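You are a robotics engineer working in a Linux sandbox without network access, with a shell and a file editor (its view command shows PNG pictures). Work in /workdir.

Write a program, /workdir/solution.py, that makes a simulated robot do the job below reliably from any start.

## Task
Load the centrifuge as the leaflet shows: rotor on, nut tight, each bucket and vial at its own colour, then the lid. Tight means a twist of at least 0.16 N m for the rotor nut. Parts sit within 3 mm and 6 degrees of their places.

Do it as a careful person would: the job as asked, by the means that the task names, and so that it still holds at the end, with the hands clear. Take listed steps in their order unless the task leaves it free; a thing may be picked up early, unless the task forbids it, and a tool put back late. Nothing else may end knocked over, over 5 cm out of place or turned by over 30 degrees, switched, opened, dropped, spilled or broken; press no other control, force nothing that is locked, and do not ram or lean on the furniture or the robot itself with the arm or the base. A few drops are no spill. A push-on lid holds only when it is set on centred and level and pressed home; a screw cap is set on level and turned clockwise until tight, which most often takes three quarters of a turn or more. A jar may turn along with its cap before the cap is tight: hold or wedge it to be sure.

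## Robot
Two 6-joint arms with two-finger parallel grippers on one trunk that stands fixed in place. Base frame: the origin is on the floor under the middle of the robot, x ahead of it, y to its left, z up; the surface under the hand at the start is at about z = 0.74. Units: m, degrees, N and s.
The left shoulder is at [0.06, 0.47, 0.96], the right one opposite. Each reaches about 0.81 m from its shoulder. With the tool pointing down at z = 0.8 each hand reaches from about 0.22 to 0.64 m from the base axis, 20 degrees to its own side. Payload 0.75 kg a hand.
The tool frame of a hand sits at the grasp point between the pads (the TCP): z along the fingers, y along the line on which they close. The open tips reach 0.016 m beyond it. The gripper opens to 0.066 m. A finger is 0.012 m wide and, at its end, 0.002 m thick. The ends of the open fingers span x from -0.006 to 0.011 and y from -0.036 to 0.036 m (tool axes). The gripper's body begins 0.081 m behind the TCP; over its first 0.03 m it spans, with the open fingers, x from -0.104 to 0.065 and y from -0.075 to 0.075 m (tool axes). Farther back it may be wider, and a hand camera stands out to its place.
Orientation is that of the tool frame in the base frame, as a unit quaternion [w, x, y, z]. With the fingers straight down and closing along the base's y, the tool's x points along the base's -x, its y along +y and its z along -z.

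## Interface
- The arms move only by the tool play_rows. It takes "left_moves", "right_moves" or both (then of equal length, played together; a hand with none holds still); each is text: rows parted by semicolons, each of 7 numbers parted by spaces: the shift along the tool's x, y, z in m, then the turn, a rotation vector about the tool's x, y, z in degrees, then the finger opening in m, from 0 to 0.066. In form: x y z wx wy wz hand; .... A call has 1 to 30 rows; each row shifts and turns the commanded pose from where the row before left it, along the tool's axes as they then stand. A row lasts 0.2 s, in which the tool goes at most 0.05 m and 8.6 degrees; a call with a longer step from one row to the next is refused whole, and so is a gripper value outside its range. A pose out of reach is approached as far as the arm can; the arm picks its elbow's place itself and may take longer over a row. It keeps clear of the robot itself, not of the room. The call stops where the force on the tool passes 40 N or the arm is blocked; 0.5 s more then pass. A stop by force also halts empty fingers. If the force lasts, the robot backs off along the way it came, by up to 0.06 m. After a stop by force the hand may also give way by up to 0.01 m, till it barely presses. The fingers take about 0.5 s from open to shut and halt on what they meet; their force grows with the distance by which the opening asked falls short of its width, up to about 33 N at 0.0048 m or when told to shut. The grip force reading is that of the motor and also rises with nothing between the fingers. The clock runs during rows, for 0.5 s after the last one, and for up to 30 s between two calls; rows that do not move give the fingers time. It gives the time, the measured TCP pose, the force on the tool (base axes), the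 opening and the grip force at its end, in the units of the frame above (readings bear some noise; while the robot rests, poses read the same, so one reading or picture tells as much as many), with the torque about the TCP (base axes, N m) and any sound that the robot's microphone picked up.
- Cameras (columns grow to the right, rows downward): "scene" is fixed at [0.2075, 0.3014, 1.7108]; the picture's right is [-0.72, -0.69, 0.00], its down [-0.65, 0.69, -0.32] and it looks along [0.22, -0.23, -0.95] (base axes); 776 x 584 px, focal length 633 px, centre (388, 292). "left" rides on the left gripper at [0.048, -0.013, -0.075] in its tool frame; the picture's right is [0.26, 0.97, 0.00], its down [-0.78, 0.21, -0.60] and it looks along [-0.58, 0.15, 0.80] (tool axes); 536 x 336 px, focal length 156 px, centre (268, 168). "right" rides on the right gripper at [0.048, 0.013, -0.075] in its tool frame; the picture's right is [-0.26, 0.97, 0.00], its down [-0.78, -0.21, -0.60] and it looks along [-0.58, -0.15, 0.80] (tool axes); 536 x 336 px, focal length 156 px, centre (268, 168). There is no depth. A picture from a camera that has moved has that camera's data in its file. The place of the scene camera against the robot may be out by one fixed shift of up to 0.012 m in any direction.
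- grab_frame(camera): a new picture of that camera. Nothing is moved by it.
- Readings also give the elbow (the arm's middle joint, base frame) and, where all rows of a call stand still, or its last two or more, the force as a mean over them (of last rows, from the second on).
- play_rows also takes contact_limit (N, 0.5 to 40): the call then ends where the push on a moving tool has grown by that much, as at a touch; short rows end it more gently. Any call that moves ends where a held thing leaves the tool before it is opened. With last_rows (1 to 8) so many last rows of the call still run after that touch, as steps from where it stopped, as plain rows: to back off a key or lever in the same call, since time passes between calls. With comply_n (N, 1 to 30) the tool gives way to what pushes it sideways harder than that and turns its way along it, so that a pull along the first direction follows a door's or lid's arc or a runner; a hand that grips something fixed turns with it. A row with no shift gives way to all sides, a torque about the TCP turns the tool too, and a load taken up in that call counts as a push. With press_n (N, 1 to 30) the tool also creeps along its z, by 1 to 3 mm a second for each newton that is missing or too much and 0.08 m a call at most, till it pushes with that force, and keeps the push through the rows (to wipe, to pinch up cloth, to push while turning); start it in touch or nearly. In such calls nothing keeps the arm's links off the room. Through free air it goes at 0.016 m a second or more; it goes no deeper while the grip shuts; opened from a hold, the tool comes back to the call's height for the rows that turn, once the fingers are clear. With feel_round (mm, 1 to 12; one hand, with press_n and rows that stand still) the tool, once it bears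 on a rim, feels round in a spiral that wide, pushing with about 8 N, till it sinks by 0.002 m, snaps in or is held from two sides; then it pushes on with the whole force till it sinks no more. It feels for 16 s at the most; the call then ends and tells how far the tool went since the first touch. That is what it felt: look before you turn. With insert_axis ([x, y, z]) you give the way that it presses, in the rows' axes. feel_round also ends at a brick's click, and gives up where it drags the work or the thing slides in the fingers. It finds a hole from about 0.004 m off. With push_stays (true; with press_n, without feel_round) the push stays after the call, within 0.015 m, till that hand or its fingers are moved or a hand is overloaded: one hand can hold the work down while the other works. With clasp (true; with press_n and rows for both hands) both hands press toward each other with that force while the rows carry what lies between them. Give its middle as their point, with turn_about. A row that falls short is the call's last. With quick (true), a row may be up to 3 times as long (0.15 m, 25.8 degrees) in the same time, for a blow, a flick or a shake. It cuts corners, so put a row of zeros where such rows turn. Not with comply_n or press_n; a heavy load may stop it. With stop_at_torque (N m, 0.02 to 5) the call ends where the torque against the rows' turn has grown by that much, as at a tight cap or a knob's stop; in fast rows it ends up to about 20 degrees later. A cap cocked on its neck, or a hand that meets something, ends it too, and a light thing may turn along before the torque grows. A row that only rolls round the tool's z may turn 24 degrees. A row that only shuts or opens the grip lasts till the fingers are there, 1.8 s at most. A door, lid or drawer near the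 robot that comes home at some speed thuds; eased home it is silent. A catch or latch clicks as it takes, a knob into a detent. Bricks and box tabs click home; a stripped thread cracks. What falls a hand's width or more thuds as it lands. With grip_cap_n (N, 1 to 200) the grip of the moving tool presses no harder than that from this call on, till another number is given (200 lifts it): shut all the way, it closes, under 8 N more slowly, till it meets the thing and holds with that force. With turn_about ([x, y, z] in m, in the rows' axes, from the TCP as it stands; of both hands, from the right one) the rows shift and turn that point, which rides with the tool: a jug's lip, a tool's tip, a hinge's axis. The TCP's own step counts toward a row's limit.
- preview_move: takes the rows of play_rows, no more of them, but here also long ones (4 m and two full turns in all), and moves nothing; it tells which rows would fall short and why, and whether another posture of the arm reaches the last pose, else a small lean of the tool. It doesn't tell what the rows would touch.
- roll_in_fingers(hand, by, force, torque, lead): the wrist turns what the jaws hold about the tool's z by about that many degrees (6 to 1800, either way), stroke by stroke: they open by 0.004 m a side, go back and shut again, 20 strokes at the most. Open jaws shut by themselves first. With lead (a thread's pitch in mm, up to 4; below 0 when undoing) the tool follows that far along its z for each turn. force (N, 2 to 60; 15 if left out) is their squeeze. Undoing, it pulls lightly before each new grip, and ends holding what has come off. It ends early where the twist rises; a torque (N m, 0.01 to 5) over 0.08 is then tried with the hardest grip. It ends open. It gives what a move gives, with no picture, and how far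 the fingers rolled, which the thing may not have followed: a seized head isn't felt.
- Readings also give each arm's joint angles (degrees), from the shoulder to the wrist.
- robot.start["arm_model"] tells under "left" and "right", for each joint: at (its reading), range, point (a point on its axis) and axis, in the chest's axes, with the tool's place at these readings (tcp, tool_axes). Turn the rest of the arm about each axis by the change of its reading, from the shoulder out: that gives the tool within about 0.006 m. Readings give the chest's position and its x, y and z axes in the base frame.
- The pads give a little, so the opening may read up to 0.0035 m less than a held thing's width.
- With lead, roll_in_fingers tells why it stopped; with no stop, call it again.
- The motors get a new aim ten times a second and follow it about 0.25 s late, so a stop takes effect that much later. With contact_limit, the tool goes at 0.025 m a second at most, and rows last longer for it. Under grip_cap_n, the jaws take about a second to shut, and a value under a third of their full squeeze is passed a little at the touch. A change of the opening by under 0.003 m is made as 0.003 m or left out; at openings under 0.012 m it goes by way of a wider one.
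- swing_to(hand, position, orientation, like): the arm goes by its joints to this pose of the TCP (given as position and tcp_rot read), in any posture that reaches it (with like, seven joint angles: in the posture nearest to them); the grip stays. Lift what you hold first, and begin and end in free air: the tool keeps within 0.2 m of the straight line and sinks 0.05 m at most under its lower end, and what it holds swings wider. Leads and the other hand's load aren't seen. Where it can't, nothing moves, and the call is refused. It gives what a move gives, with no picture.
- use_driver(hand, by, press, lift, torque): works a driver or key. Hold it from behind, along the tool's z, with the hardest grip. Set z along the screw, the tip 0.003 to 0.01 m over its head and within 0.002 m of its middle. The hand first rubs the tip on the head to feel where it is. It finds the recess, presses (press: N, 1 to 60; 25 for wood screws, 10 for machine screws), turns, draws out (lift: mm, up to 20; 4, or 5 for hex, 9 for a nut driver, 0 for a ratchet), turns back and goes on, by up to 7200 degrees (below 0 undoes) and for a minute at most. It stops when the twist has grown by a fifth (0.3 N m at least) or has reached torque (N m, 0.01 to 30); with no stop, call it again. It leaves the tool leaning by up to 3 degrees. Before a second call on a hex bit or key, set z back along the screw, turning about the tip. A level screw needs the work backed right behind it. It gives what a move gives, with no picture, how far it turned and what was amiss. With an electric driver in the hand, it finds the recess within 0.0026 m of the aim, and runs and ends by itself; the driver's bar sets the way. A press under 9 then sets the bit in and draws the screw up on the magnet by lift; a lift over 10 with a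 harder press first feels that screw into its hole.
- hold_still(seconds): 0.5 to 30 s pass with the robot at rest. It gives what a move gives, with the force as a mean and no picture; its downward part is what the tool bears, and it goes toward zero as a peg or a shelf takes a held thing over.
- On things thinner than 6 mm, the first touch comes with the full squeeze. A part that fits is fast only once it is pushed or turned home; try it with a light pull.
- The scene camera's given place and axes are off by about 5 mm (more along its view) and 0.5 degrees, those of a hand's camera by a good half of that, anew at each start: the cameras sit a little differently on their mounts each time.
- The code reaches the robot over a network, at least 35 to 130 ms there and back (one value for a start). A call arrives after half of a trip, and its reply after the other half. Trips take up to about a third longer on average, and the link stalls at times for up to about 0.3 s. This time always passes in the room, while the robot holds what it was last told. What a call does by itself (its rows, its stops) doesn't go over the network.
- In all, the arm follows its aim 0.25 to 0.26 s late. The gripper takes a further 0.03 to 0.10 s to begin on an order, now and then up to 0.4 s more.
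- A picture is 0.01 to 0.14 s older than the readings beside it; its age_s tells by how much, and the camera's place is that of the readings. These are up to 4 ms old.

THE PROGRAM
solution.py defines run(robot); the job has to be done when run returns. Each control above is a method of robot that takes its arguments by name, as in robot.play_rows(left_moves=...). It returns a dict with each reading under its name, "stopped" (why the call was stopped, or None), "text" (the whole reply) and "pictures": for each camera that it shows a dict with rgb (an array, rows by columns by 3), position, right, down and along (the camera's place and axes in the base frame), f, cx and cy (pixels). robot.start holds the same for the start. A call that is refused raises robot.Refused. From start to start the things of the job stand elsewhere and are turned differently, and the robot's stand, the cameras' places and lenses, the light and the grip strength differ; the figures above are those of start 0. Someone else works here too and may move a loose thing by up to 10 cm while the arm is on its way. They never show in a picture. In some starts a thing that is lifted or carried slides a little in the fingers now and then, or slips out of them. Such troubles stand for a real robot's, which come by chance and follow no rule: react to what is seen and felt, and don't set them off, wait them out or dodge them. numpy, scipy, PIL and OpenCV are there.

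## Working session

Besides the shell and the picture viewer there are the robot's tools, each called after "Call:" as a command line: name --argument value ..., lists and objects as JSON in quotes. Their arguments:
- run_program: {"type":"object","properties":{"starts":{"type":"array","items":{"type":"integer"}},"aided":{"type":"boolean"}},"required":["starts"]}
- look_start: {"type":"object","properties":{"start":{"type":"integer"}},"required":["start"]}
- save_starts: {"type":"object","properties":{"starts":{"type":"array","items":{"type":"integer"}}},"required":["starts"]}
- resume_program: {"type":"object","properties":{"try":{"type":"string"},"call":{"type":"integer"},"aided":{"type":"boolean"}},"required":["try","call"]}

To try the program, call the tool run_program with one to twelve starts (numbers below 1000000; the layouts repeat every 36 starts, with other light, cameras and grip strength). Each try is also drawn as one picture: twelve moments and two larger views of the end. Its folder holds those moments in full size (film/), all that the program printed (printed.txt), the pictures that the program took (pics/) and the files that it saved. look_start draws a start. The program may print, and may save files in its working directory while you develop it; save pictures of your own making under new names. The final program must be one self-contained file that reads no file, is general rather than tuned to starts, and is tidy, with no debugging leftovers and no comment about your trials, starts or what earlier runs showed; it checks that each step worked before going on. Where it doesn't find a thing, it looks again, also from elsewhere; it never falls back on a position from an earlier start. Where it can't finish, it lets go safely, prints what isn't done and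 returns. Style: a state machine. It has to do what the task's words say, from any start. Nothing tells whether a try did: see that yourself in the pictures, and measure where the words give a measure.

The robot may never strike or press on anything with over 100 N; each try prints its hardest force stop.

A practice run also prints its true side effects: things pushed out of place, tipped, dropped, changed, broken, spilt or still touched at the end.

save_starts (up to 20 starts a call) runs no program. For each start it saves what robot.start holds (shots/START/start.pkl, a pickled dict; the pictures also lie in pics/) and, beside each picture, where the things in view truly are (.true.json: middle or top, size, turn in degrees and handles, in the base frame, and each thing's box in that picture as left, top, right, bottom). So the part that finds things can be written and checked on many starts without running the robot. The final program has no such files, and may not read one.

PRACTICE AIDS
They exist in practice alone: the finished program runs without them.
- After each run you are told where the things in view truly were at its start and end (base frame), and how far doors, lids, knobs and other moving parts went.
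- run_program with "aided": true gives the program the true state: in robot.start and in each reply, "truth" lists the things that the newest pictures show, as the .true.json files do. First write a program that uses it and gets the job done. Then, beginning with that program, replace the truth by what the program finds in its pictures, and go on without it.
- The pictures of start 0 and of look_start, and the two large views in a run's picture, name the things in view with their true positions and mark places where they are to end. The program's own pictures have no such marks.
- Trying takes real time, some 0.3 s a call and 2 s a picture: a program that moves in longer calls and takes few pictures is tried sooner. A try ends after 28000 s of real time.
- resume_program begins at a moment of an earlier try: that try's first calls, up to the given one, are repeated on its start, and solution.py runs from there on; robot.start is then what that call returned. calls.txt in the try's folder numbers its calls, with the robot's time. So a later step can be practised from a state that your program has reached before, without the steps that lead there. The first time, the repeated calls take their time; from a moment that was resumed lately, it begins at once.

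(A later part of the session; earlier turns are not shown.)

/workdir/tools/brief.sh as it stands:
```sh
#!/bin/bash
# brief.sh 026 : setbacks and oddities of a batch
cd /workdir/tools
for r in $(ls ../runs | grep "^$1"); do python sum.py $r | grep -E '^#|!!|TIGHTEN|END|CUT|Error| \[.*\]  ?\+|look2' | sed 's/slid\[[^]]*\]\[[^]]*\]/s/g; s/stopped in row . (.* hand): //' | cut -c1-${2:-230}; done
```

Call:
run_program --starts '[361,362,364,375,389,395,379,360,363,366,368,370]'

```text
start 361: the program ran to its end; ended at 813 s after 505 calls; force stops 0; side effects: none; picture: runs/028_start361/film.png
truly, at the start (base frame, m): white centrifuge middle [0.53, 0.054, 0.814], turned -92.0 degrees; rotor middle [0.575, -0.129, 0.762], turned 98.0 degrees; red bucket middle [0.473, -0.104, 0.773], turned 88.0 degrees; red vial middle [0.45, 0.205, 0.78], turned 88.0 degrees; red bucket middle [0.369, -0.183, 0.773], turned -165.0 degrees; red vial middle [0.363, 0.216, 0.78], turned -68.0 degrees; blue bucket middle [0.471, -0.169, 0.773], turned 88.0 degrees; blue vial middle [0.379, 0.251, 0.78], turned -28.0 degrees; blue bucket middle [0.372, -0.068, 0.773], turned 2.0 degrees; blue vial middle [0.452, 0.257, 0.78], turned 88.0 degrees; centrifuge lid middle [0.578, 0.291, 0.778], turned -98.0 degrees; rotor nut middle [0.422, 0.368, 0.753], turned 160.0 degrees; green kit board middle [0.508, 0.055, 0.758], turned -92.0 degrees; sample label middle [0.586, -0.335, 0.815], turned -90.0 degrees; label feeder middle [0.621, -0.335, 0.777], turned -90.0 degrees
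truly, at the end (base frame, m): white centrifuge middle [0.53, 0.054, 0.814], turned -92.0 degrees; rotor middle [0.543, 0.054, 0.854], turned 90.0 degrees; red bucket middle [0.543, 0.015, 0.839], turned 102.0 degrees; red vial middle [0.544, 0.014, 0.85], turned 87.0 degrees; red bucket middle [0.542, 0.095, 0.839], turned -146.0 degrees; red vial middle [0.542, 0.095, 0.85], turned -51.0 degrees; blue bucket middle [0.502, 0.054, 0.839], turned 176.0 degrees; blue vial middle [0.502, 0.054, 0.85], turned -39.0 degrees; blue bucket middle [0.583, 0.054, 0.839], turned 54.0 degrees; blue vial middle [0.584, 0.054, 0.85], turned 59.0 degrees; centrifuge lid middle [0.543, 0.054, 0.883], turned -119.0 degrees; rotor nut middle [0.543, 0.054, 0.874], turned 40.0 degrees; brown mailer left front ear middle [0.368, -0.505, 0.741], turned to -0.0 degrees (shut 90.0, open 0.0); brown mailer left inner wall middle [0.465, -0.431, 0.741], turned to 0.0 degrees (shut 90.0, open 0.0); brown mailer left wall top middle [0.465, -0.465, 0.741], turned to 0.0 degrees (shut 90.0, open 0.0); brown mailer left outer wall middle [0.465, -0.5, 0.741], turned to 0.0 degrees (shut 90.0, open 0.0)
truly, parts that move: brown mailer left front ear turns from 90 (shut) to 0 (open) degrees: -0 at the start, -0 to -0 on the way, -0 at the end; brown mailer left wall top turns from 90 (shut) to 0 (open) degrees: 0 at the start, 0 to 0 on the way, 0 at the end; brown mailer left inner wall turns from 90 (shut) to 0 (open) degrees: 0 at the start, 0 to 0 on the way, 0 at the end; brown mailer left outer wall turns from 90 (shut) to 0 (open) degrees: 0 at the start, 0 to 0 on the way, 0 at the end; brown mailer front wall turns from 90 (shut) to 0 (open) degrees: 0 at the start, 0 to 0 on the way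, 0 at the end; brown mailer left back ear turns from 90 (shut) to 0 (open) degrees: 0 at the start, 0 to 0 on the way, 0 at the end; brown mailer left lid wing turns from 90 (shut) to 0 (open) degrees: 0 at the start, 0 to 0 on the way, 0 at the end; brown mailer right front ear turns from 90 (shut) to 0 (open) degrees: -0 at the start, -0 to -0 on the way, -0 at the end

start 362: the program ran to its end; ended at 911 s after 610 calls; force stops 0; side effects: none; picture: runs/028_start362/film.png
truly, at the start (base frame, m): white centrifuge middle [0.518, 0.0, 0.814], turned -90.0 degrees; rotor middle [0.61, -0.207, 0.762], turned -3.0 degrees; red bucket middle [0.465, -0.16, 0.773], turned 90.0 degrees; red vial middle [0.433, 0.148, 0.78], turned 90.0 degrees; red bucket middle [0.345, -0.244, 0.773], turned -128.0 degrees; red vial middle [0.324, 0.173, 0.77], turned -168.0 degrees; blue bucket middle [0.444, -0.292, 0.773], turned 162.0 degrees; blue vial middle [0.399, 0.241, 0.78], turned 49.0 degrees; blue bucket middle [0.351, -0.172, 0.773], turned 15.0 degrees; blue vial middle [0.433, 0.2, 0.78], turned 90.0 degrees; centrifuge lid middle [0.589, 0.257, 0.778], turned 87.0 degrees; rotor nut middle [0.429, 0.31, 0.75], turned -38.0 degrees; green kit board middle [0.495, 0.0, 0.758], turned -90.0 degrees; sample label middle [0.586, -0.385, 0.815], turned -90.0 degrees; label feeder middle [0.621, -0.385, 0.777], turned -90.0 degrees
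truly, at the end (base frame, m): white centrifuge middle [0.518, 0.0, 0.814], turned -90.0 degrees; rotor middle [0.53, 0.0, 0.854], turned 88.0 degrees; red bucket middle [0.529, -0.04, 0.839], turned 92.0 degrees; red vial middle [0.532, 0.041, 0.85], turned 88.0 degrees; red bucket middle [0.532, 0.041, 0.839], turned -100.0 degrees; red vial middle [0.529, -0.039, 0.85], turned 162.0 degrees; blue bucket middle [0.569, -0.001, 0.839], turned -101.0 degrees; blue vial middle [0.489, 0.002, 0.85], turned 50.0 degrees; blue bucket middle [0.489, 0.002, 0.839], turned 34.0 degrees; blue vial middle [0.568, -0.001, 0.85], turned -180.0 degrees; centrifuge lid middle [0.532, 0.0, 0.883], turned 7.0 degrees; rotor nut middle [0.53, 0.0, 0.874], turned -157.0 degrees; brown mailer left front ear middle [0.368, -0.555, 0.741], turned to -0.0 degrees (shut 90.0, open 0.0); brown mailer left inner wall middle [0.465, -0.481, 0.741], turned to 0.0 degrees (shut 90.0, open 0.0); brown mailer left wall top middle [0.465, -0.515, 0.741], turned to 0.0 degrees (shut 90.0, open 0.0); brown mailer left outer wall middle [0.465, -0.55, 0.741], turned to 0.0 degrees (shut 90.0, open 0.0)
truly, parts that move: brown mailer left front ear turns from 90 (shut) to 0 (open) degrees: -0 at the start, -0 to -0 on the way, -0 at the end; brown mailer left inner wall turns from 90 (shut) to 0 (open) degrees: 0 at the start, 0 to 0 on the way, 0 at the end; brown mailer left wall top turns from 90 (shut) to 0 (open) degrees: 0 at the start, 0 to 0 on the way, 0 at the end; brown mailer left outer wall turns from 90 (shut) to 0 (open) degrees: 0 at the start, 0 to 0 on the way, 0 at the end; brown mailer front wall turns from 90 (shut) to 0 (open) degrees: 0 at the start, 0 to 0 on the way, 0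 at the end; brown mailer right front ear turns from 90 (shut) to 0 (open) degrees: -0 at the start, -0 to -0 on the way, -0 at the end

start 364: the program ran to its end; ended at 957 s after 598 calls; force stops 0; side effects: none; picture: runs/028_start364/film.png
truly, at the start (base frame, m): white centrifuge middle [0.554, 0.01, 0.814], turned -85.0 degrees; rotor middle [0.636, -0.184, 0.762], turned -50.0 degrees; red bucket middle [0.515, -0.154, 0.773], turned 95.0 degrees; red vial middle [0.457, 0.15, 0.78], turned 95.0 degrees; red bucket middle [0.431, -0.237, 0.773], turned -112.0 degrees; red vial middle [0.348, 0.169, 0.77], turned 147.0 degrees; blue bucket middle [0.52, -0.219, 0.773], turned 95.0 degrees; blue vial middle [0.367, 0.216, 0.78], turned -70.0 degrees; blue bucket middle [0.351, -0.133, 0.753], turned 175.0 degrees; blue vial middle [0.453, 0.202, 0.78], turned 95.0 degrees; centrifuge lid middle [0.581, 0.224, 0.778], turned 95.0 degrees; rotor nut middle [0.375, 0.305, 0.752], turned 159.0 degrees; green kit board middle [0.531, 0.008, 0.758], turned -85.0 degrees; green lead middle [0.639, 0.395, 0.743]; sample label middle [0.586, -0.385, 0.815], turned -90.0 degrees
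truly, at the end (base frame, m): white centrifuge middle [0.554, 0.009, 0.814], turned -85.0 degrees; rotor middle [0.567, 0.01, 0.854], turned -82.0 degrees; red bucket middle [0.572, -0.029, 0.839], turned 116.0 degrees; red vial middle [0.563, 0.05, 0.85], turned 115.0 degrees; red bucket middle [0.562, 0.05, 0.839], turned -92.0 degrees; red vial middle [0.572, -0.028, 0.85], turned 127.0 degrees; blue bucket middle [0.605, 0.016, 0.839], turned -161.0 degrees; blue vial middle [0.528, 0.005, 0.85], turned -10.0 degrees; blue bucket middle [0.528, 0.005, 0.839], turned -3.0 degrees; blue vial middle [0.606, 0.016, 0.85], turned -16.0 degrees; centrifuge lid middle [0.568, 0.01, 0.883], turned 94.0 degrees; rotor nut middle [0.567, 0.01, 0.874], turned 1.0 degrees; brown mailer left front ear middle [0.368, -0.555, 0.741], turned to -0.0 degrees (shut 90.0, open 0.0); brown mailer left inner wall middle [0.465, -0.481, 0.741], turned to 0.0 degrees (shut 90.0, open 0.0); brown mailer left wall top middle [0.465, -0.515, 0.741], turned to 0.0 degrees (shut 90.0, open 0.0); brown mailer left outer wall middle [0.465, -0.55, 0.741], turned to 0.0 degrees (shut 90.0, open 0.0)
truly, parts that move: brown mailer left front ear turns from 90 (shut) to 0 (open) degrees: -0 at the start, -0 to -0 on the way, -0 at the end; brown mailer left inner wall turns from 90 (shut) to 0 (open) degrees: 0 at the start, 0 to 0 on the way, 0 at the end; brown mailer left wall top turns from 90 (shut) to 0 (open) degrees: 0 at the start, 0 to 0 on the way, 0 at the end; brown mailer left outer wall turns from 90 (shut) to 0 (open) degrees: 0 at the start, 0 to 0 on the way, 0 at the end; brown mailer front wall turns from 90 (shut) to 0 (open) degrees: 0 at the start, 0 to 0 on the way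, 0 at the end; brown mailer left back ear turns from 90 (shut) to 0 (open) degrees: 0 at the start, 0 to 0 on the way, 0 at the end

start 375: the program ran to its end; ended at 802 s after 485 calls; force stops 0; side effects: none; picture: runs/028_start375/film.png
truly, at the start (base frame, m): white centrifuge middle [0.458, 0.051, 0.814], turned -86.0 degrees; rotor middle [0.551, -0.163, 0.762], turned -4.0 degrees; red bucket middle [0.415, -0.112, 0.773], turned 94.0 degrees; red vial middle [0.384, 0.174, 0.78], turned 50.0 degrees; red bucket middle [0.368, -0.227, 0.773], turned -90.0 degrees; red vial middle [0.286, 0.222, 0.78], turned -156.0 degrees; blue bucket middle [0.42, -0.177, 0.773], turned 94.0 degrees; blue vial middle [0.263, 0.307, 0.78], turned -136.0 degrees; blue bucket middle [0.322, -0.134, 0.773], turned -3.0 degrees; blue vial middle [0.358, 0.276, 0.78], turned -121.0 degrees; centrifuge lid middle [0.49, 0.265, 0.778], turned 94.0 degrees; rotor nut middle [0.328, 0.352, 0.752], turned -132.0 degrees; green kit board middle [0.435, 0.05, 0.758], turned -86.0 degrees; sample label middle [0.486, -0.335, 0.815], turned -90.0 degrees; label feeder middle [0.521, -0.335, 0.777], turned -90.0 degrees; brown mailer left inner wall middle [0.365, -0.431, 0.741], turned to 0.0 degrees (shut 90.0, open 0.0)
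truly, at the end (base frame, m): white centrifuge middle [0.458, 0.051, 0.814], turned -86.0 degrees; rotor middle [0.47, 0.053, 0.854], turned 95.0 degrees; red bucket middle [0.474, 0.013, 0.839], turned 106.0 degrees; red vial middle [0.474, 0.014, 0.85], turned 51.0 degrees; red bucket middle [0.466, 0.092, 0.839], turned -72.0 degrees; red vial middle [0.465, 0.092, 0.85], turned -156.0 degrees; blue bucket middle [0.43, 0.049, 0.839], turned 106.0 degrees; blue vial middle [0.431, 0.05, 0.85], turned -46.0 degrees; blue bucket middle [0.509, 0.056, 0.839], turned 61.0 degrees; blue vial middle [0.509, 0.057, 0.85], turned -130.0 degrees; centrifuge lid middle [0.47, 0.052, 0.883], turned 74.0 degrees; rotor nut middle [0.47, 0.052, 0.874], turned -143.0 degrees; brown mailer left front ear middle [0.268, -0.505, 0.741], turned to -0.0 degrees (shut 90.0, open 0.0); brown mailer left wall top middle [0.365, -0.465, 0.741], turned to 0.0 degrees (shut 90.0, open 0.0); brown mailer left outer wall middle [0.365, -0.5, 0.741], turned to 0.0 degrees (shut 90.0, open 0.0); brown mailer left inner wall middle [0.365, -0.431, 0.741], turned to 0.0 degrees (shut 90.0, open 0.0)
truly, parts that move: brown mailer left inner wall turns from 90 (shut) to 0 (open) degrees: 0 at the start, 0 to 0 on the way, 0 at the end; brown mailer left front ear turns from 90 (shut) to 0 (open) degrees: -0 at the start, -0 to -0 on the way, -0 at the end; brown mailer left wall top turns from 90 (shut) to 0 (open) degrees: 0 at the start, 0 to 0 on the way, 0 at the end; brown mailer left outer wall turns from 90 (shut) to 0 (open) degrees: 0 at the start, 0 to 0 on the way, 0 at the end; brown mailer front wall turns from 90 (shut) to 0 (open) degrees: 0 at the start, 0 to 0 on the way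, 0 at the end; brown mailer right front ear turns from 90 (shut) to 0 (open) degrees: -0 at the start, -0 to -0 on the way, -0 at the end; brown mailer right outer wall turns from 90 (shut) to 0 (open) degrees: 0 at the start, 0 to 0 on the way, 0 at the end

start 389: the program ran to its end; ended at 818 s after 507 calls; force stops 0; side effects: none; picture: runs/028_start389/film.png
truly, at the start (base frame, m): white centrifuge middle [0.479, -0.137, 0.814], turned -88.0 degrees; rotor middle [0.55, -0.335, 0.762], turned -53.0 degrees; red bucket middle [0.431, -0.299, 0.773], turned 92.0 degrees; red vial middle [0.391, 0.008, 0.78], turned 92.0 degrees; red bucket middle [0.263, -0.345, 0.753], turned -76.0 degrees; red vial middle [0.295, 0.0, 0.78], turned -77.0 degrees; blue bucket middle [0.433, -0.364, 0.773], turned 92.0 degrees; blue vial middle [0.367, 0.123, 0.78], turned 120.0 degrees; blue bucket middle [0.365, -0.268, 0.773], turned -177.0 degrees; blue vial middle [0.389, 0.06, 0.78], turned 92.0 degrees; centrifuge lid middle [0.53, 0.096, 0.778], turned -15.0 degrees; rotor nut middle [0.359, 0.168, 0.752], turned -6.0 degrees; sample label middle [0.536, -0.535, 0.815], turned -90.0 degrees; green kit board middle [0.457, -0.138, 0.758], turned -88.0 degrees; label feeder middle [0.571, -0.535, 0.777], turned -90.0 degrees; brown mailer left inner wall middle [0.415, -0.631, 0.741], turned to 0.0 degrees (shut 90.0, open 0.0)
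truly, at the end (base frame, m): white centrifuge middle [0.479, -0.137, 0.814], turned -88.0 degrees; rotor middle [0.492, -0.137, 0.854], turned -90.0 degrees; red bucket middle [0.492, -0.096, 0.839], turned 119.0 degrees; red vial middle [0.493, -0.177, 0.85], turned 69.0 degrees; red bucket middle [0.492, -0.177, 0.839], turned 87.0 degrees; red vial middle [0.492, -0.096, 0.85], turned -97.0 degrees; blue bucket middle [0.531, -0.136, 0.839], turned 110.0 degrees; blue vial middle [0.453, -0.136, 0.85], turned 100.0 degrees; blue bucket middle [0.452, -0.136, 0.839], turned -168.0 degrees; blue vial middle [0.532, -0.136, 0.85], turned 65.0 degrees; centrifuge lid middle [0.492, -0.136, 0.883], turned -105.0 degrees; rotor nut middle [0.492, -0.137, 0.874], turned -106.0 degrees; sample label middle [0.536, -0.535, 0.815], turned -90.0 degrees; brown mailer left inner wall middle [0.415, -0.631, 0.741], turned to 0.0 degrees (shut 90.0, open 0.0); brown mailer left wall top middle [0.415, -0.665, 0.741], turned to 0.0 degrees (shut 90.0, open 0.0); label feeder middle [0.571, -0.535, 0.777], turned -90.0 degrees
truly, parts that move: brown mailer left inner wall turns from 90 (shut) to 0 (open) degrees: 0 at the start, 0 to 0 on the way, 0 at the end; brown mailer left wall top turns from 90 (shut) to 0 (open) degrees: 0 at the start, 0 to 0 on the way, 0 at the end; brown mailer left front ear turns from 90 (shut) to 0 (open) degrees: -0 at the start, -0 to -0 on the way, -0 at the end; brown mailer left outer wall turns from 90 (shut) to 0 (open) degrees: 0 at the start, 0 to 0 on the way, 0 at the end

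start 395: the program ran to its end; ended at 820 s after 508 calls; force stops 0; side effects: none; picture: runs/028_start395/film.png
truly, at the start (base frame, m): white centrifuge middle [0.519, 0.15, 0.814], turned -91.0 degrees; rotor middle [0.57, -0.062, 0.762], turned -18.0 degrees; red bucket middle [0.464, -0.009, 0.773], turned 89.0 degrees; red vial middle [0.437, 0.299, 0.78], turned 89.0 degrees; red bucket middle [0.433, -0.146, 0.773], turned -75.0 degrees; red vial middle [0.327, 0.298, 0.77], turned -130.0 degrees; blue bucket middle [0.463, -0.074, 0.773], turned 89.0 degrees; blue vial middle [0.353, 0.343, 0.78], turned 54.0 degrees; blue bucket middle [0.373, 0.016, 0.773], turned -55.0 degrees; blue vial middle [0.437, 0.351, 0.78], turned 89.0 degrees; centrifuge lid middle [0.586, 0.374, 0.778], turned -109.0 degrees; rotor nut middle [0.329, 0.442, 0.75], turned -79.0 degrees; green kit board middle [0.497, 0.151, 0.758], turned -91.0 degrees; green lead middle [0.639, 0.545, 0.743]; sample label middle [0.586, -0.235, 0.815], turned -90.0 degrees
truly, at the end (base frame, m): white centrifuge middle [0.519, 0.15, 0.814], turned -91.0 degrees; rotor middle [0.532, 0.15, 0.854], turned 91.0 degrees; red bucket middle [0.532, 0.111, 0.839], turned 31.0 degrees; red vial middle [0.533, 0.111, 0.85], turned 68.0 degrees; red bucket middle [0.532, 0.19, 0.839], turned 54.0 degrees; red vial middle [0.532, 0.19, 0.85], turned -130.0 degrees; blue bucket middle [0.492, 0.149, 0.839], turned 100.0 degrees; blue vial middle [0.493, 0.149, 0.85], turned 34.0 degrees; blue bucket middle [0.573, 0.151, 0.839], turned -35.0 degrees; blue vial middle [0.573, 0.151, 0.85], turned 78.0 degrees; centrifuge lid middle [0.533, 0.149, 0.883], turned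 -130.0 degrees; rotor nut middle [0.532, 0.15, 0.874], turned 14.0 degrees; brown mailer left front ear middle [0.368, -0.405, 0.741], turned to -0.0 degrees (shut 90.0, open 0.0); brown mailer front wall middle [0.367, -0.54, 0.741], turned to 0.0 degrees (shut 90.0, open 0.0); brown mailer left outer wall middle [0.465, -0.4, 0.741], turned to 0.0 degrees (shut 90.0, open 0.0); brown mailer middle [0.465, -0.54, 0.741], turned -90.0 degrees
truly, parts that move: brown mailer left front ear turns from 90 (shut) to 0 (open) degrees: -0 at the start, -0 to -0 on the way, -0 at the end; brown mailer front wall turns from 90 (shut) to 0 (open) degrees: 0 at the start, 0 to 0 on the way, 0 at the end; brown mailer left outer wall turns from 90 (shut) to 0 (open) degrees: 0 at the start, 0 to 0 on the way, 0 at the end; brown mailer left inner wall turns from 90 (shut) to 0 (open) degrees: 0 at the start, 0 to 0 on the way, 0 at the end; brown mailer left wall top turns from 90 (shut) to 0 (open) degrees: 0 at the start, 0 to 0 on the way, 0 at the end; brown mailer back wall turns from 90 (shut) to 0 (open) degrees: -0 at the start, -0 to -0 on the way, -0 at the end; brown mailer left back ear turns from 90 (shut) to 0 (open) degrees: 0 at the start, 0 to 0 on the way, 0 at the end

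start 379: the program ran to its end; ended at 956 s after 469 calls; force stops 2, the hardest at 57 N; side effects: none; picture: runs/028_start379/film.png
truly, at the start (base frame, m): white centrifuge middle [0.452, -0.091, 0.814], turned -86.0 degrees; rotor middle [0.531, -0.287, 0.762], turned -51.0 degrees; red bucket middle [0.41, -0.255, 0.773], turned 94.0 degrees; red vial middle [0.405, 0.05, 0.759], turned 138.0 degrees; red bucket middle [0.289, -0.378, 0.773], turned -79.0 degrees; red vial middle [0.373, 0.012, 0.758], turned -84.0 degrees; blue bucket middle [0.401, -0.39, 0.773], turned 154.0 degrees; blue vial middle [0.318, 0.133, 0.78], turned -81.0 degrees; blue bucket middle [0.306, -0.267, 0.773], turned 129.0 degrees; blue vial middle [0.386, 0.122, 0.78], turned -78.0 degrees; centrifuge lid middle [0.517, 0.116, 0.778], turned -175.0 degrees; rotor nut middle [0.34, 0.199, 0.758], turned -131.0 degrees; green kit board middle [0.43, -0.093, 0.758], turned -86.0 degrees; sample label middle [0.486, -0.485, 0.815], turned -90.0 degrees
truly, at the end (base frame, m): white centrifuge middle [0.452, -0.092, 0.814], turned -86.0 degrees; rotor middle [0.465, -0.091, 0.854], turned -89.0 degrees; red bucket middle [0.464, -0.05, 0.839], turned 121.0 degrees; red vial middle [0.465, -0.05, 0.85], turned -103.0 degrees; red bucket middle [0.465, -0.13, 0.839], turned -10.0 degrees; red vial middle [0.375, -0.004, 0.814], turned -86.0 degrees; blue bucket middle [0.505, -0.091, 0.839], turned 162.0 degrees; blue vial middle [0.506, -0.091, 0.85], turned -111.0 degrees; blue bucket middle [0.425, -0.091, 0.839], turned 120.0 degrees; blue vial middle [0.386, 0.122, 0.78], turned -78.0 degrees; centrifuge lid middle [0.517, 0.116, 0.778],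 turned -175.0 degrees; rotor nut middle [0.465, -0.091, 0.874], turned -36.0 degrees; sample label middle [0.486, -0.485, 0.815], turned -90.0 degrees; brown mailer left inner wall middle [0.365, -0.581, 0.741], turned to 0.0 degrees (shut 90.0, open 0.0); brown mailer left wall top middle [0.365, -0.615, 0.741], turned to 0.0 degrees (shut 90.0, open 0.0); label feeder middle [0.521, -0.485, 0.777], turned -90.0 degrees
truly, parts that move: brown mailer left inner wall turns from 90 (shut) to 0 (open) degrees: 0 at the start, 0 to 0 on the way, 0 at the end; brown mailer left wall top turns from 90 (shut) to 0 (open) degrees: 0 at the start, 0 to 0 on the way, 0 at the end; brown mailer left front ear turns from 90 (shut) to 0 (open) degrees: -0 at the start, -0 to -0 on the way, -0 at the end; brown mailer front wall turns from 90 (shut) to 0 (open) degrees: 0 at the start, 0 to 0 on the way, 0 at the end; brown mailer left outer wall turns from 90 (shut) to 0 (open) degrees: 0 at the start, 0 to 0 on the way, 0 at the end; brown mailer left back ear turns from 90 (shut) to 0 (open) degrees: 0 at the start, 0 to 0 on the way, 0 at the end
Not done, as a part is not to be found. Not in place: blue vial, red vial, lid.

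start 360: the program ran to its end; ended at 819 s after 508 calls; force stops 0; side effects: none; picture: runs/028_start360/film.png
truly, at the start (base frame, m): white centrifuge middle [0.484, 0.048, 0.814], turned -91.0 degrees; rotor middle [0.553, -0.174, 0.762], turned -74.0 degrees; red bucket middle [0.43, -0.111, 0.773], turned 89.0 degrees; red vial middle [0.402, 0.197, 0.78], turned 89.0 degrees; red bucket middle [0.368, -0.208, 0.773], turned 36.0 degrees; red vial middle [0.319, 0.174, 0.78], turned 133.0 degrees; blue bucket middle [0.429, -0.176, 0.773], turned 89.0 degrees; blue vial middle [0.273, 0.209, 0.748], turned 112.0 degrees; blue bucket middle [0.325, -0.066, 0.773], turned 125.0 degrees; blue vial middle [0.402, 0.249, 0.78], turned 89.0 degrees; centrifuge lid middle [0.58, 0.287, 0.778], turned -66.0 degrees; rotor nut middle [0.347, 0.304, 0.758], turned -148.0 degrees; green kit board middle [0.462, 0.049, 0.758], turned -91.0 degrees; sample label middle [0.536, -0.335, 0.815], turned -90.0 degrees; green lead middle [0.589, 0.445, 0.743]; label feeder middle [0.571, -0.335, 0.777], turned -90.0 degrees
truly, at the end (base frame, m): white centrifuge middle [0.484, 0.048, 0.814], turned -91.0 degrees; rotor middle [0.497, 0.048, 0.854], turned -93.0 degrees; red bucket middle [0.495, 0.009, 0.839], turned 77.0 degrees; red vial middle [0.496, 0.009, 0.85], turned 79.0 degrees; red bucket middle [0.499, 0.088, 0.839], turned 53.0 degrees; red vial middle [0.499, 0.088, 0.85], turned 142.0 degrees; blue bucket middle [0.456, 0.05, 0.839], turned 127.0 degrees; blue vial middle [0.455, 0.05, 0.85], turned 28.0 degrees; blue bucket middle [0.537, 0.046, 0.839], turned 163.0 degrees; blue vial middle [0.537, 0.046, 0.85],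 turned 99.0 degrees; centrifuge lid middle [0.497, 0.048, 0.883], turned -145.0 degrees; rotor nut middle [0.497, 0.048, 0.874], turned -118.0 degrees; brown mailer left front ear middle [0.318, -0.505, 0.741], turned to -0.0 degrees (shut 90.0, open 0.0); brown mailer left wall top middle [0.415, -0.465, 0.741], turned to 0.0 degrees (shut 90.0, open 0.0); brown mailer left inner wall middle [0.415, -0.431, 0.741], turned to 0.0 degrees (shut 90.0, open 0.0); brown mailer left outer wall middle [0.415, -0.5, 0.741], turned to 0.0 degrees (shut 90.0, open 0.0)
truly, parts that move: brown mailer left front ear turns from 90 (shut) to 0 (open) degrees: -0 at the start, -0 to -0 on the way, -0 at the end; brown mailer left wall top turns from 90 (shut) to 0 (open) degrees: 0 at the start, 0 to 0 on the way, 0 at the end; brown mailer left inner wall turns from 90 (shut) to 0 (open) degrees: 0 at the start, 0 to 0 on the way, 0 at the end; brown mailer left outer wall turns from 90 (shut) to 0 (open) degrees: 0 at the start, 0 to 0 on the way, 0 at the end; brown mailer front wall turns from 90 (shut) to 0 (open) degrees: 0 at the start, 0 to 0 on the way, 0 at the end

start 363: the program ran to its end; ended at 868 s after 529 calls; force stops 0; side effects: none; picture: runs/028_start363/film.png
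truly, at the start (base frame, m): white centrifuge middle [0.482, 0.074, 0.814], turned -86.0 degrees; rotor middle [0.588, -0.122, 0.762], turned 155.0 degrees; red bucket middle [0.441, -0.089, 0.773], turned 94.0 degrees; red vial middle [0.388, 0.216, 0.78], turned 94.0 degrees; red bucket middle [0.306, -0.221, 0.763], turned 44.0 degrees; red vial middle [0.26, 0.198, 0.748], turned -91.0 degrees; blue bucket middle [0.445, -0.154, 0.773], turned 94.0 degrees; blue vial middle [0.325, 0.308, 0.78], turned 43.0 degrees; blue bucket middle [0.379, -0.093, 0.773], turned 94.0 degrees; blue vial middle [0.384, 0.268, 0.78], turned 94.0 degrees; centrifuge lid middle [0.529, 0.294, 0.778], turned 90.0 degrees; rotor nut middle [0.367, 0.329, 0.758], turned 94.0 degrees; green kit board middle [0.46, 0.073, 0.758], turned -86.0 degrees; green lead middle [0.589, 0.445, 0.743]; sample label middle [0.536, -0.335, 0.815], turned -90.0 degrees
truly, at the end (base frame, m): white centrifuge middle [0.482, 0.074, 0.814], turned -86.0 degrees; rotor middle [0.495, 0.075, 0.854], turned -87.0 degrees; red bucket middle [0.497, 0.034, 0.839], turned 116.0 degrees; red vial middle [0.496, 0.034, 0.85], turned 82.0 degrees; red bucket middle [0.494, 0.115, 0.839], turned 43.0 degrees; red vial middle [0.494, 0.115, 0.85], turned 96.0 degrees; blue bucket middle [0.454, 0.073, 0.839], turned 84.0 degrees; blue vial middle [0.454, 0.073, 0.85], turned 33.0 degrees; blue bucket middle [0.534, 0.076, 0.839], turned 146.0 degrees; blue vial middle [0.534, 0.076, 0.85], turned 73.0 degrees; centrifuge lid middle [0.496, 0.076, 0.883], turned 59.0 degrees; rotor nut middle [0.495, 0.075, 0.874], turned 32.0 degrees; brown mailer left front ear middle [0.318, -0.505, 0.741], turned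 to -0.0 degrees (shut 90.0, open 0.0); brown mailer left wall top middle [0.415, -0.465, 0.741], turned to 0.0 degrees (shut 90.0, open 0.0); brown mailer left outer wall middle [0.415, -0.5, 0.741], turned to 0.0 degrees (shut 90.0, open 0.0); brown mailer left inner wall middle [0.415, -0.431, 0.741], turned to 0.0 degrees (shut 90.0, open 0.0)
truly, parts that move: brown mailer left front ear turns from 90 (shut) to 0 (open) degrees: -0 at the start, -0 to -0 on the way, -0 at the end; brown mailer left wall top turns from 90 (shut) to 0 (open) degrees: 0 at the start, 0 to 0 on the way, 0 at the end; brown mailer left inner wall turns from 90 (shut) to 0 (open) degrees: 0 at the start, 0 to 0 on the way, 0 at the end; brown mailer left outer wall turns from 90 (shut) to 0 (open) degrees: 0 at the start, 0 to 0 on the way, 0 at the end; brown mailer front wall turns from 90 (shut) to 0 (open) degrees: 0 at the start, 0 to 0 on the way, 0 at the end

start 366: the program ran to its end; ended at 836 s after 557 calls; force stops 0; side effects: none; picture: runs/028_start366/film.png
truly, at the start (base frame, m): white centrifuge middle [0.536, 0.068, 0.814], turned -89.0 degrees; rotor middle [0.664, -0.154, 0.762], turned -54.0 degrees; red bucket middle [0.486, -0.092, 0.773], turned 91.0 degrees; red vial middle [0.45, 0.215, 0.78], turned 91.0 degrees; red bucket middle [0.391, -0.18, 0.773], turned -127.0 degrees; red vial middle [0.371, 0.239, 0.78], turned -90.0 degrees; blue bucket middle [0.453, -0.194, 0.773], turned -36.0 degrees; blue vial middle [0.361, 0.284, 0.78], turned 120.0 degrees; blue bucket middle [0.389, -0.075, 0.773], turned -30.0 degrees; blue vial middle [0.444, 0.313, 0.78], turned 8.0 degrees; centrifuge lid middle [0.579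, 0.28, 0.778], turned 91.0 degrees; rotor nut middle [0.386, 0.36, 0.758], turned -49.0 degrees; green kit board middle [0.514, 0.068, 0.758], turned -89.0 degrees; sample label middle [0.586, -0.335, 0.815], turned -90.0 degrees; label feeder middle [0.621, -0.335, 0.777], turned -90.0 degrees; brown mailer left inner wall middle [0.465, -0.431, 0.741], turned to 0.0 degrees (shut 90.0, open 0.0)
truly, at the end (base frame, m): white centrifuge middle [0.536, 0.068, 0.814], turned -89.0 degrees; rotor middle [0.548, 0.069, 0.854], turned -89.0 degrees; red bucket middle [0.55, 0.03, 0.839], turned 122.0 degrees; red vial middle [0.55, 0.03, 0.85], turned 88.0 degrees; red bucket middle [0.548, 0.108, 0.839], turned -108.0 degrees; red vial middle [0.548, 0.108, 0.85], turned -90.0 degrees; blue bucket middle [0.508, 0.067, 0.839], turned -102.0 degrees; blue vial middle [0.508, 0.067, 0.85], turned 110.0 degrees; blue bucket middle [0.588, 0.07, 0.839], turned 19.0 degrees; blue vial middle [0.588, 0.07, 0.85], turned -35.0 degrees; centrifuge lid middle [0.549, 0.068, 0.883], turned 70.0 degrees; rotor nut middle [0.549, 0.069, 0.874], turned 177.0 degrees; brown mailer left front ear middle [0.368, -0.505, 0.741], turned to -0.0 degrees (shut 90.0, open 0.0); brown mailer left wall top middle [0.465, -0.465, 0.741], turned to 0.0 degrees (shut 90.0, open 0.0); brown mailer left inner wall middle [0.465, -0.431, 0.741], turned to 0.0 degrees (shut 90.0, open 0.0); brown mailer left outer wall middle [0.465, -0.5, 0.741], turned to 0.0 degrees (shut 90.0, open 0.0)
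truly, parts that move: brown mailer left inner wall turns from 90 (shut) to 0 (open) degrees: 0 at the start, 0 to 0 on the way, 0 at the end; brown mailer left front ear turns from 90 (shut) to 0 (open) degrees: -0 at the start, -0 to -0 on the way, -0 at the end; brown mailer left wall top turns from 90 (shut) to 0 (open) degrees: 0 at the start, 0 to 0 on the way, 0 at the end; brown mailer left outer wall turns from 90 (shut) to 0 (open) degrees: 0 at the start, 0 to 0 on the way, 0 at the end; brown mailer front wall turns from 90 (shut) to 0 (open) degrees: 0 at the start, 0 to 0 on the way, 0 at the end

start 368: the program ran to its end; ended at 758 s after 459 calls; force stops 0; side effects: none; picture: runs/028_start368/film.png
truly, at the start (base frame, m): white centrifuge middle [0.46, -0.04, 0.814], turned -92.0 degrees; rotor middle [0.552, -0.269, 0.762], turned -106.0 degrees; red bucket middle [0.403, -0.199, 0.773], turned 88.0 degrees; red vial middle [0.363, 0.087, 0.78], turned 157.0 degrees; red bucket middle [0.319, -0.378, 0.753], turned -11.0 degrees; red vial middle [0.271, 0.135, 0.77], turned 60.0 degrees; blue bucket middle [0.398, -0.296, 0.773], turned 63.0 degrees; blue vial middle [0.331, 0.163, 0.78], turned 88.0 degrees; blue bucket middle [0.302, -0.203, 0.773], turned 84.0 degrees; blue vial middle [0.368, 0.191, 0.78], turned 113.0 degrees; centrifuge lid middle [0.545, 0.186, 0.778], turned 63.0 degrees; rotor nut middle [0.389, 0.248, 0.758], turned -16.0 degrees; green kit board middle [0.437, -0.04, 0.758], turned -92.0 degrees; sample label middle [0.536, -0.435, 0.815], turned -90.0 degrees
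truly, at the end (base frame, m): white centrifuge middle [0.46, -0.041, 0.814], turned -92.0 degrees; rotor middle [0.472, -0.041, 0.854], turned -92.0 degrees; red bucket middle [0.474, -0.002, 0.839], turned 99.0 degrees; red vial middle [0.474, -0.003, 0.85], turned 157.0 degrees; red bucket middle [0.471, -0.082, 0.839], turned 102.0 degrees; red vial middle [0.472, -0.082, 0.85], turned 40.0 degrees; blue bucket middle [0.512, -0.043, 0.839], turned 20.0 degrees; blue vial middle [0.511, -0.043, 0.85], turned 50.0 degrees; blue bucket middle [0.432, -0.04, 0.839], turned 68.0 degrees; blue vial middle [0.433, -0.041, 0.85], turned 123.0 degrees; centrifuge lid middle [0.474, -0.041, 0.883], turned 43.0 degrees; rotor nut middle [0.472, -0.041, 0.874], turned -36.0 degrees; brown mailer left front ear middle [0.318, -0.605, 0.741], turned to -0.0 degrees (shut 90.0, open 0.0); brown mailer left inner wall middle [0.415, -0.531, 0.741], turned to 0.0 degrees (shut 90.0, open 0.0); sample label middle [0.536, -0.435, 0.815], turned -90.0 degrees; brown mailer left wall top middle [0.415, -0.565, 0.741], turned to 0.0 degrees (shut 90.0, open 0.0)
truly, parts that move: brown mailer left inner wall turns from 90 (shut) to 0 (open) degrees: 0 at the start, 0 to 0 on the way, 0 at the end; brown mailer left front ear turns from 90 (shut) to 0 (open) degrees: -0 at the start, -0 to -0 on the way, -0 at the end; brown mailer left wall top turns from 90 (shut) to 0 (open) degrees: 0 at the start, 0 to 0 on the way, 0 at the end; brown mailer left back ear turns from 90 (shut) to 0 (open) degrees: 0 at the start, 0 to 0 on the way, 0 at the end; brown mailer front wall turns from 90 (shut) to 0 (open) degrees: 0 at the start, 0 to 0 on the way, 0 at the end; brown mailer left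 outer wall turns from 90 (shut) to 0 (open) degrees: 0 at the start, 0 to 0 on the way, 0 at the end

start 370: the program ran to its end; ended at 912 s after 613 calls; force stops 0; side effects: none; picture: runs/028_start370/film.png
truly, at the start (base frame, m): white centrifuge middle [0.522, -0.005, 0.814], turned -89.0 degrees; rotor middle [0.599, -0.228, 0.762], turned -105.0 degrees; red bucket middle [0.472, -0.166, 0.773], turned 91.0 degrees; red vial middle [0.432, 0.118, 0.78], turned 111.0 degrees; red bucket middle [0.394, -0.288, 0.773], turned -57.0 degrees; red vial middle [0.385, 0.14, 0.78], turned 91.0 degrees; blue bucket middle [0.447, -0.283, 0.773], turned 21.0 degrees; blue vial middle [0.326, 0.203, 0.77], turned 71.0 degrees; blue bucket middle [0.38, -0.193, 0.773], turned 147.0 degrees; blue vial middle [0.442, 0.237, 0.78], turned 110.0 degrees; centrifuge lid middle [0.569, 0.244, 0.778], turned 170.0 degrees; rotor nut middle [0.321, 0.285, 0.748], turned 174.0 degrees; green kit board middle [0.5, -0.006, 0.758], turned -89.0 degrees
truly, at the end (base frame, m): white centrifuge middle [0.522, -0.005, 0.814], turned -89.0 degrees; rotor middle [0.535, -0.005, 0.854], turned -91.0 degrees; red bucket middle [0.535, -0.046, 0.839], turned 100.0 degrees; red vial middle [0.536, 0.033, 0.85], turned 111.0 degrees; red bucket middle [0.536, 0.034, 0.839], turned -18.0 degrees; red vial middle [0.535, -0.046, 0.85], turned 69.0 degrees; blue bucket middle [0.576, -0.006, 0.839], turned 121.0 degrees; blue vial middle [0.495, -0.005, 0.85], turned 31.0 degrees; blue bucket middle [0.495, -0.004, 0.839], turned 177.0 degrees; blue vial middle [0.576, -0.006, 0.85], turned 20.0 degrees; centrifuge lid middle [0.536, -0.005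, 0.883], turned 139.0 degrees; rotor nut middle [0.535, -0.005, 0.874], turned -154.0 degrees; brown mailer left front ear middle [0.368, -0.555, 0.741], turned to -0.0 degrees (shut 90.0, open 0.0); brown mailer left inner wall middle [0.465, -0.481, 0.741], turned to 0.0 degrees (shut 90.0, open 0.0); brown mailer left wall top middle [0.465, -0.515, 0.741], turned to 0.0 degrees (shut 90.0, open 0.0); brown mailer left outer wall middle [0.465, -0.55, 0.741], turned to 0.0 degrees (shut 90.0, open 0.0)
truly, parts that move: brown mailer left front ear turns from 90 (shut) to 0 (open) degrees: -0 at the start, -0 to -0 on the way, -0 at the end; brown mailer left inner wall turns from 90 (shut) to 0 (open) degrees: 0 at the start, 0 to 0 on the way, 0 at the end; brown mailer left wall top turns from 90 (shut) to 0 (open) degrees: 0 at the start, 0 to 0 on the way, 0 at the end; brown mailer left outer wall turns from 90 (shut) to 0 (open) degrees: 0 at the start, 0 to 0 on the way, 0 at the end; brown mailer front wall turns from 90 (shut) to 0 (open) degrees: 0 at the start, 0 to 0 on the way, 0 at the end; brown mailer right front ear turns from 90 (shut) to 0 (open) degrees: -0 at the start, -0 to -0 on the way, -0 at the end
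```

```bash
cd /workdir/tools && ./brief.sh 028 260
```

```text
# 028_start360
14 rotor R15/6.3 STAGE  - [rotor[ 95 -222 12] t0 d0] + [rotor[ 91 -192 12] t0 d940]
89 TIGHTEN stop@192 stop@198
461 lid t6 L23/1.1 !!470: the left arm was the held thing left th
473 SURVEY  - [] + [lid[116 241 28] t7 d407]
508 END real 2015 of 2148 ['the left arm
# 028_start361
0 SURVEY  - [] + [blue vial[-135 192 30] t0 d667, red vial[-150 156 30] t0 d578]  - [] + [red bucket[-131 -241 23] t0 d633, blue bucket[ -29 -225 23] t0 d539, red bucket[ -29 -160 23] t0 d502, blue bucket[-132 -126 23] t0 d337]  - [] + [rotor[ 74 -182 12] t0 d
40 rotor nut t90 L-38/12.7 STAGE  - [rotor nut[-96 309 3] t88 d1183] + [rotor nut[-94 314 3] t91 d1476]
43 rotor nut t91 L-67/15.0 STAGE  - [rotor nut[-94 314 3] t90 d904] + [rotor nut[-96 310 3] t91 d1090]
94 TIGHTEN stop@229 stop@235
505 END real 2120 of 2269 []
# 028_start362
0 SURVEY  - [] + [red vial[-171 173 20] t0 d597]
112 TIGHTEN stop@333 stop@340
610 END real 2284 of 2427 []
# 028_start363
86 TIGHTEN stop@186 stop@193
529 END real 2063 of 2244 []
# 028_start364
90 TIGHTEN stop@307 stop@314
598 END real 2281 of 2450 []
# 028_start366
93 TIGHTEN stop@281 stop@292
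557 END real 2202 of 2315 []
# 028_start368
0 SURVEY  - [] + [rotor nut[-56 287 8] t0 d623, lid[103 229 27] t1 d490]  - [] + [rotor[ 122 -226 12] t0 d478]
65 TIGHTEN stop@184 stop@191
459 END real 1892 of 2006 []
# 028_start370
122 TIGHTEN stop@334 stop@340
613 END real 2254 of 2384 []
# 028_start375
77 rotor nut L15/0.4 !!89: the left arm was the held thing left th
92 SURVEY  - [] + [rotor nut[-126 93 8] t0 d503]
123 TIGHTEN stop@220 stop@227
485 END real 1971 of 2130 ['the left arm
# 028_start379
0 SURVEY  - [red vial[-14 146 9] t88 d313] + [red vial[ -8 139 8] t88 d368]  - [red vial[ -8 139 8] t88 d368] + [red vial[-15 145 8] t89 d460]  - [] + [red vial[-49 109 8] t87 d479]
84 TIGHTEN stop@184 stop@191
327 red vial t88 L90/38.3 STAGE look2
375 red vial t88 L-0/50.5 STAGE s  [('left hand out of reach, approached as far as the arm can', "row 2 (row 2: th !!392: the left arm could not reach its aim
393 PUT_ASIDE s !!399: the left arm was the force on the tool 
412 red vial t82 R-0/83.3 STAGE !!423: the red vial is not between the fingers
425 SURVEY  - [red vial[-50 112 15] t83 d0] + [red vial[-41 112 9] t88 d188]
431 red vial t88 L-0/50.9 STAGE  - [red vial[-41 112 9] t88 d0] + []
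434 SURVEY  - [] + [red vial[-41 112 9] t88 d188]
440 red vial t88 L-0/51.0 STAGE  - [red vial[-41 112 9] t88 d0] + []
443 SURVEY  - [] + [red vial[-41 112 9] t88 d188]
449 red vial t88 L-0/51.0 STAGE  - [red vial[-41 112 9] t88 d0] + []
452 SURVEY  - [] + [red vial[-41 112 9] t88 d188]
458 red vial t88 L-0/50.9 STAGE  - [red vial[-41 112 9] t88 d0] + []
461 SURVEY  - [] + [red vial[-41 112 9] t88 d188]
469 END real 2137 of 2352 ['the left arm
# 028_start389
47 rotor nut t49 L30/7.2 STAGE  - [rotor nut[-90 307 10] t50 d662] + [rotor nut[-90 308 3] t48 d879]
73 rotor nut R7/0.3  - [red vial[-158 142 30] t0 d556] + [] s (0.9 0.7 11) (0.1 -0.2 6) (0.2 -0.1 6)
108 TIGHTEN stop@204 stop@215
217 SURVEY  - [] + [red vial[-158 142 30] t0 d528]
507 END real 2040 of 2211 []
# 028_start395
109 TIGHTEN stop@210 stop@221
302 red bucket L7/0.1  - [red bucket[-126 -90 23] t0 d0] + [red bucket[-129 -28 12] t81 d716]
375 blue vial L15/0.9  - [lid[ 85 225 28] t0 d519] + [] (-0.2 -0.6 33) (1.4 0.4 1)
451 blue vial L7/0.1 (1.1 -0.6 37) (1.4 -1.2 4)  - [] + [lid[ 86 225 28] t0 d466]
508 END real 2024 of 2167 []
```

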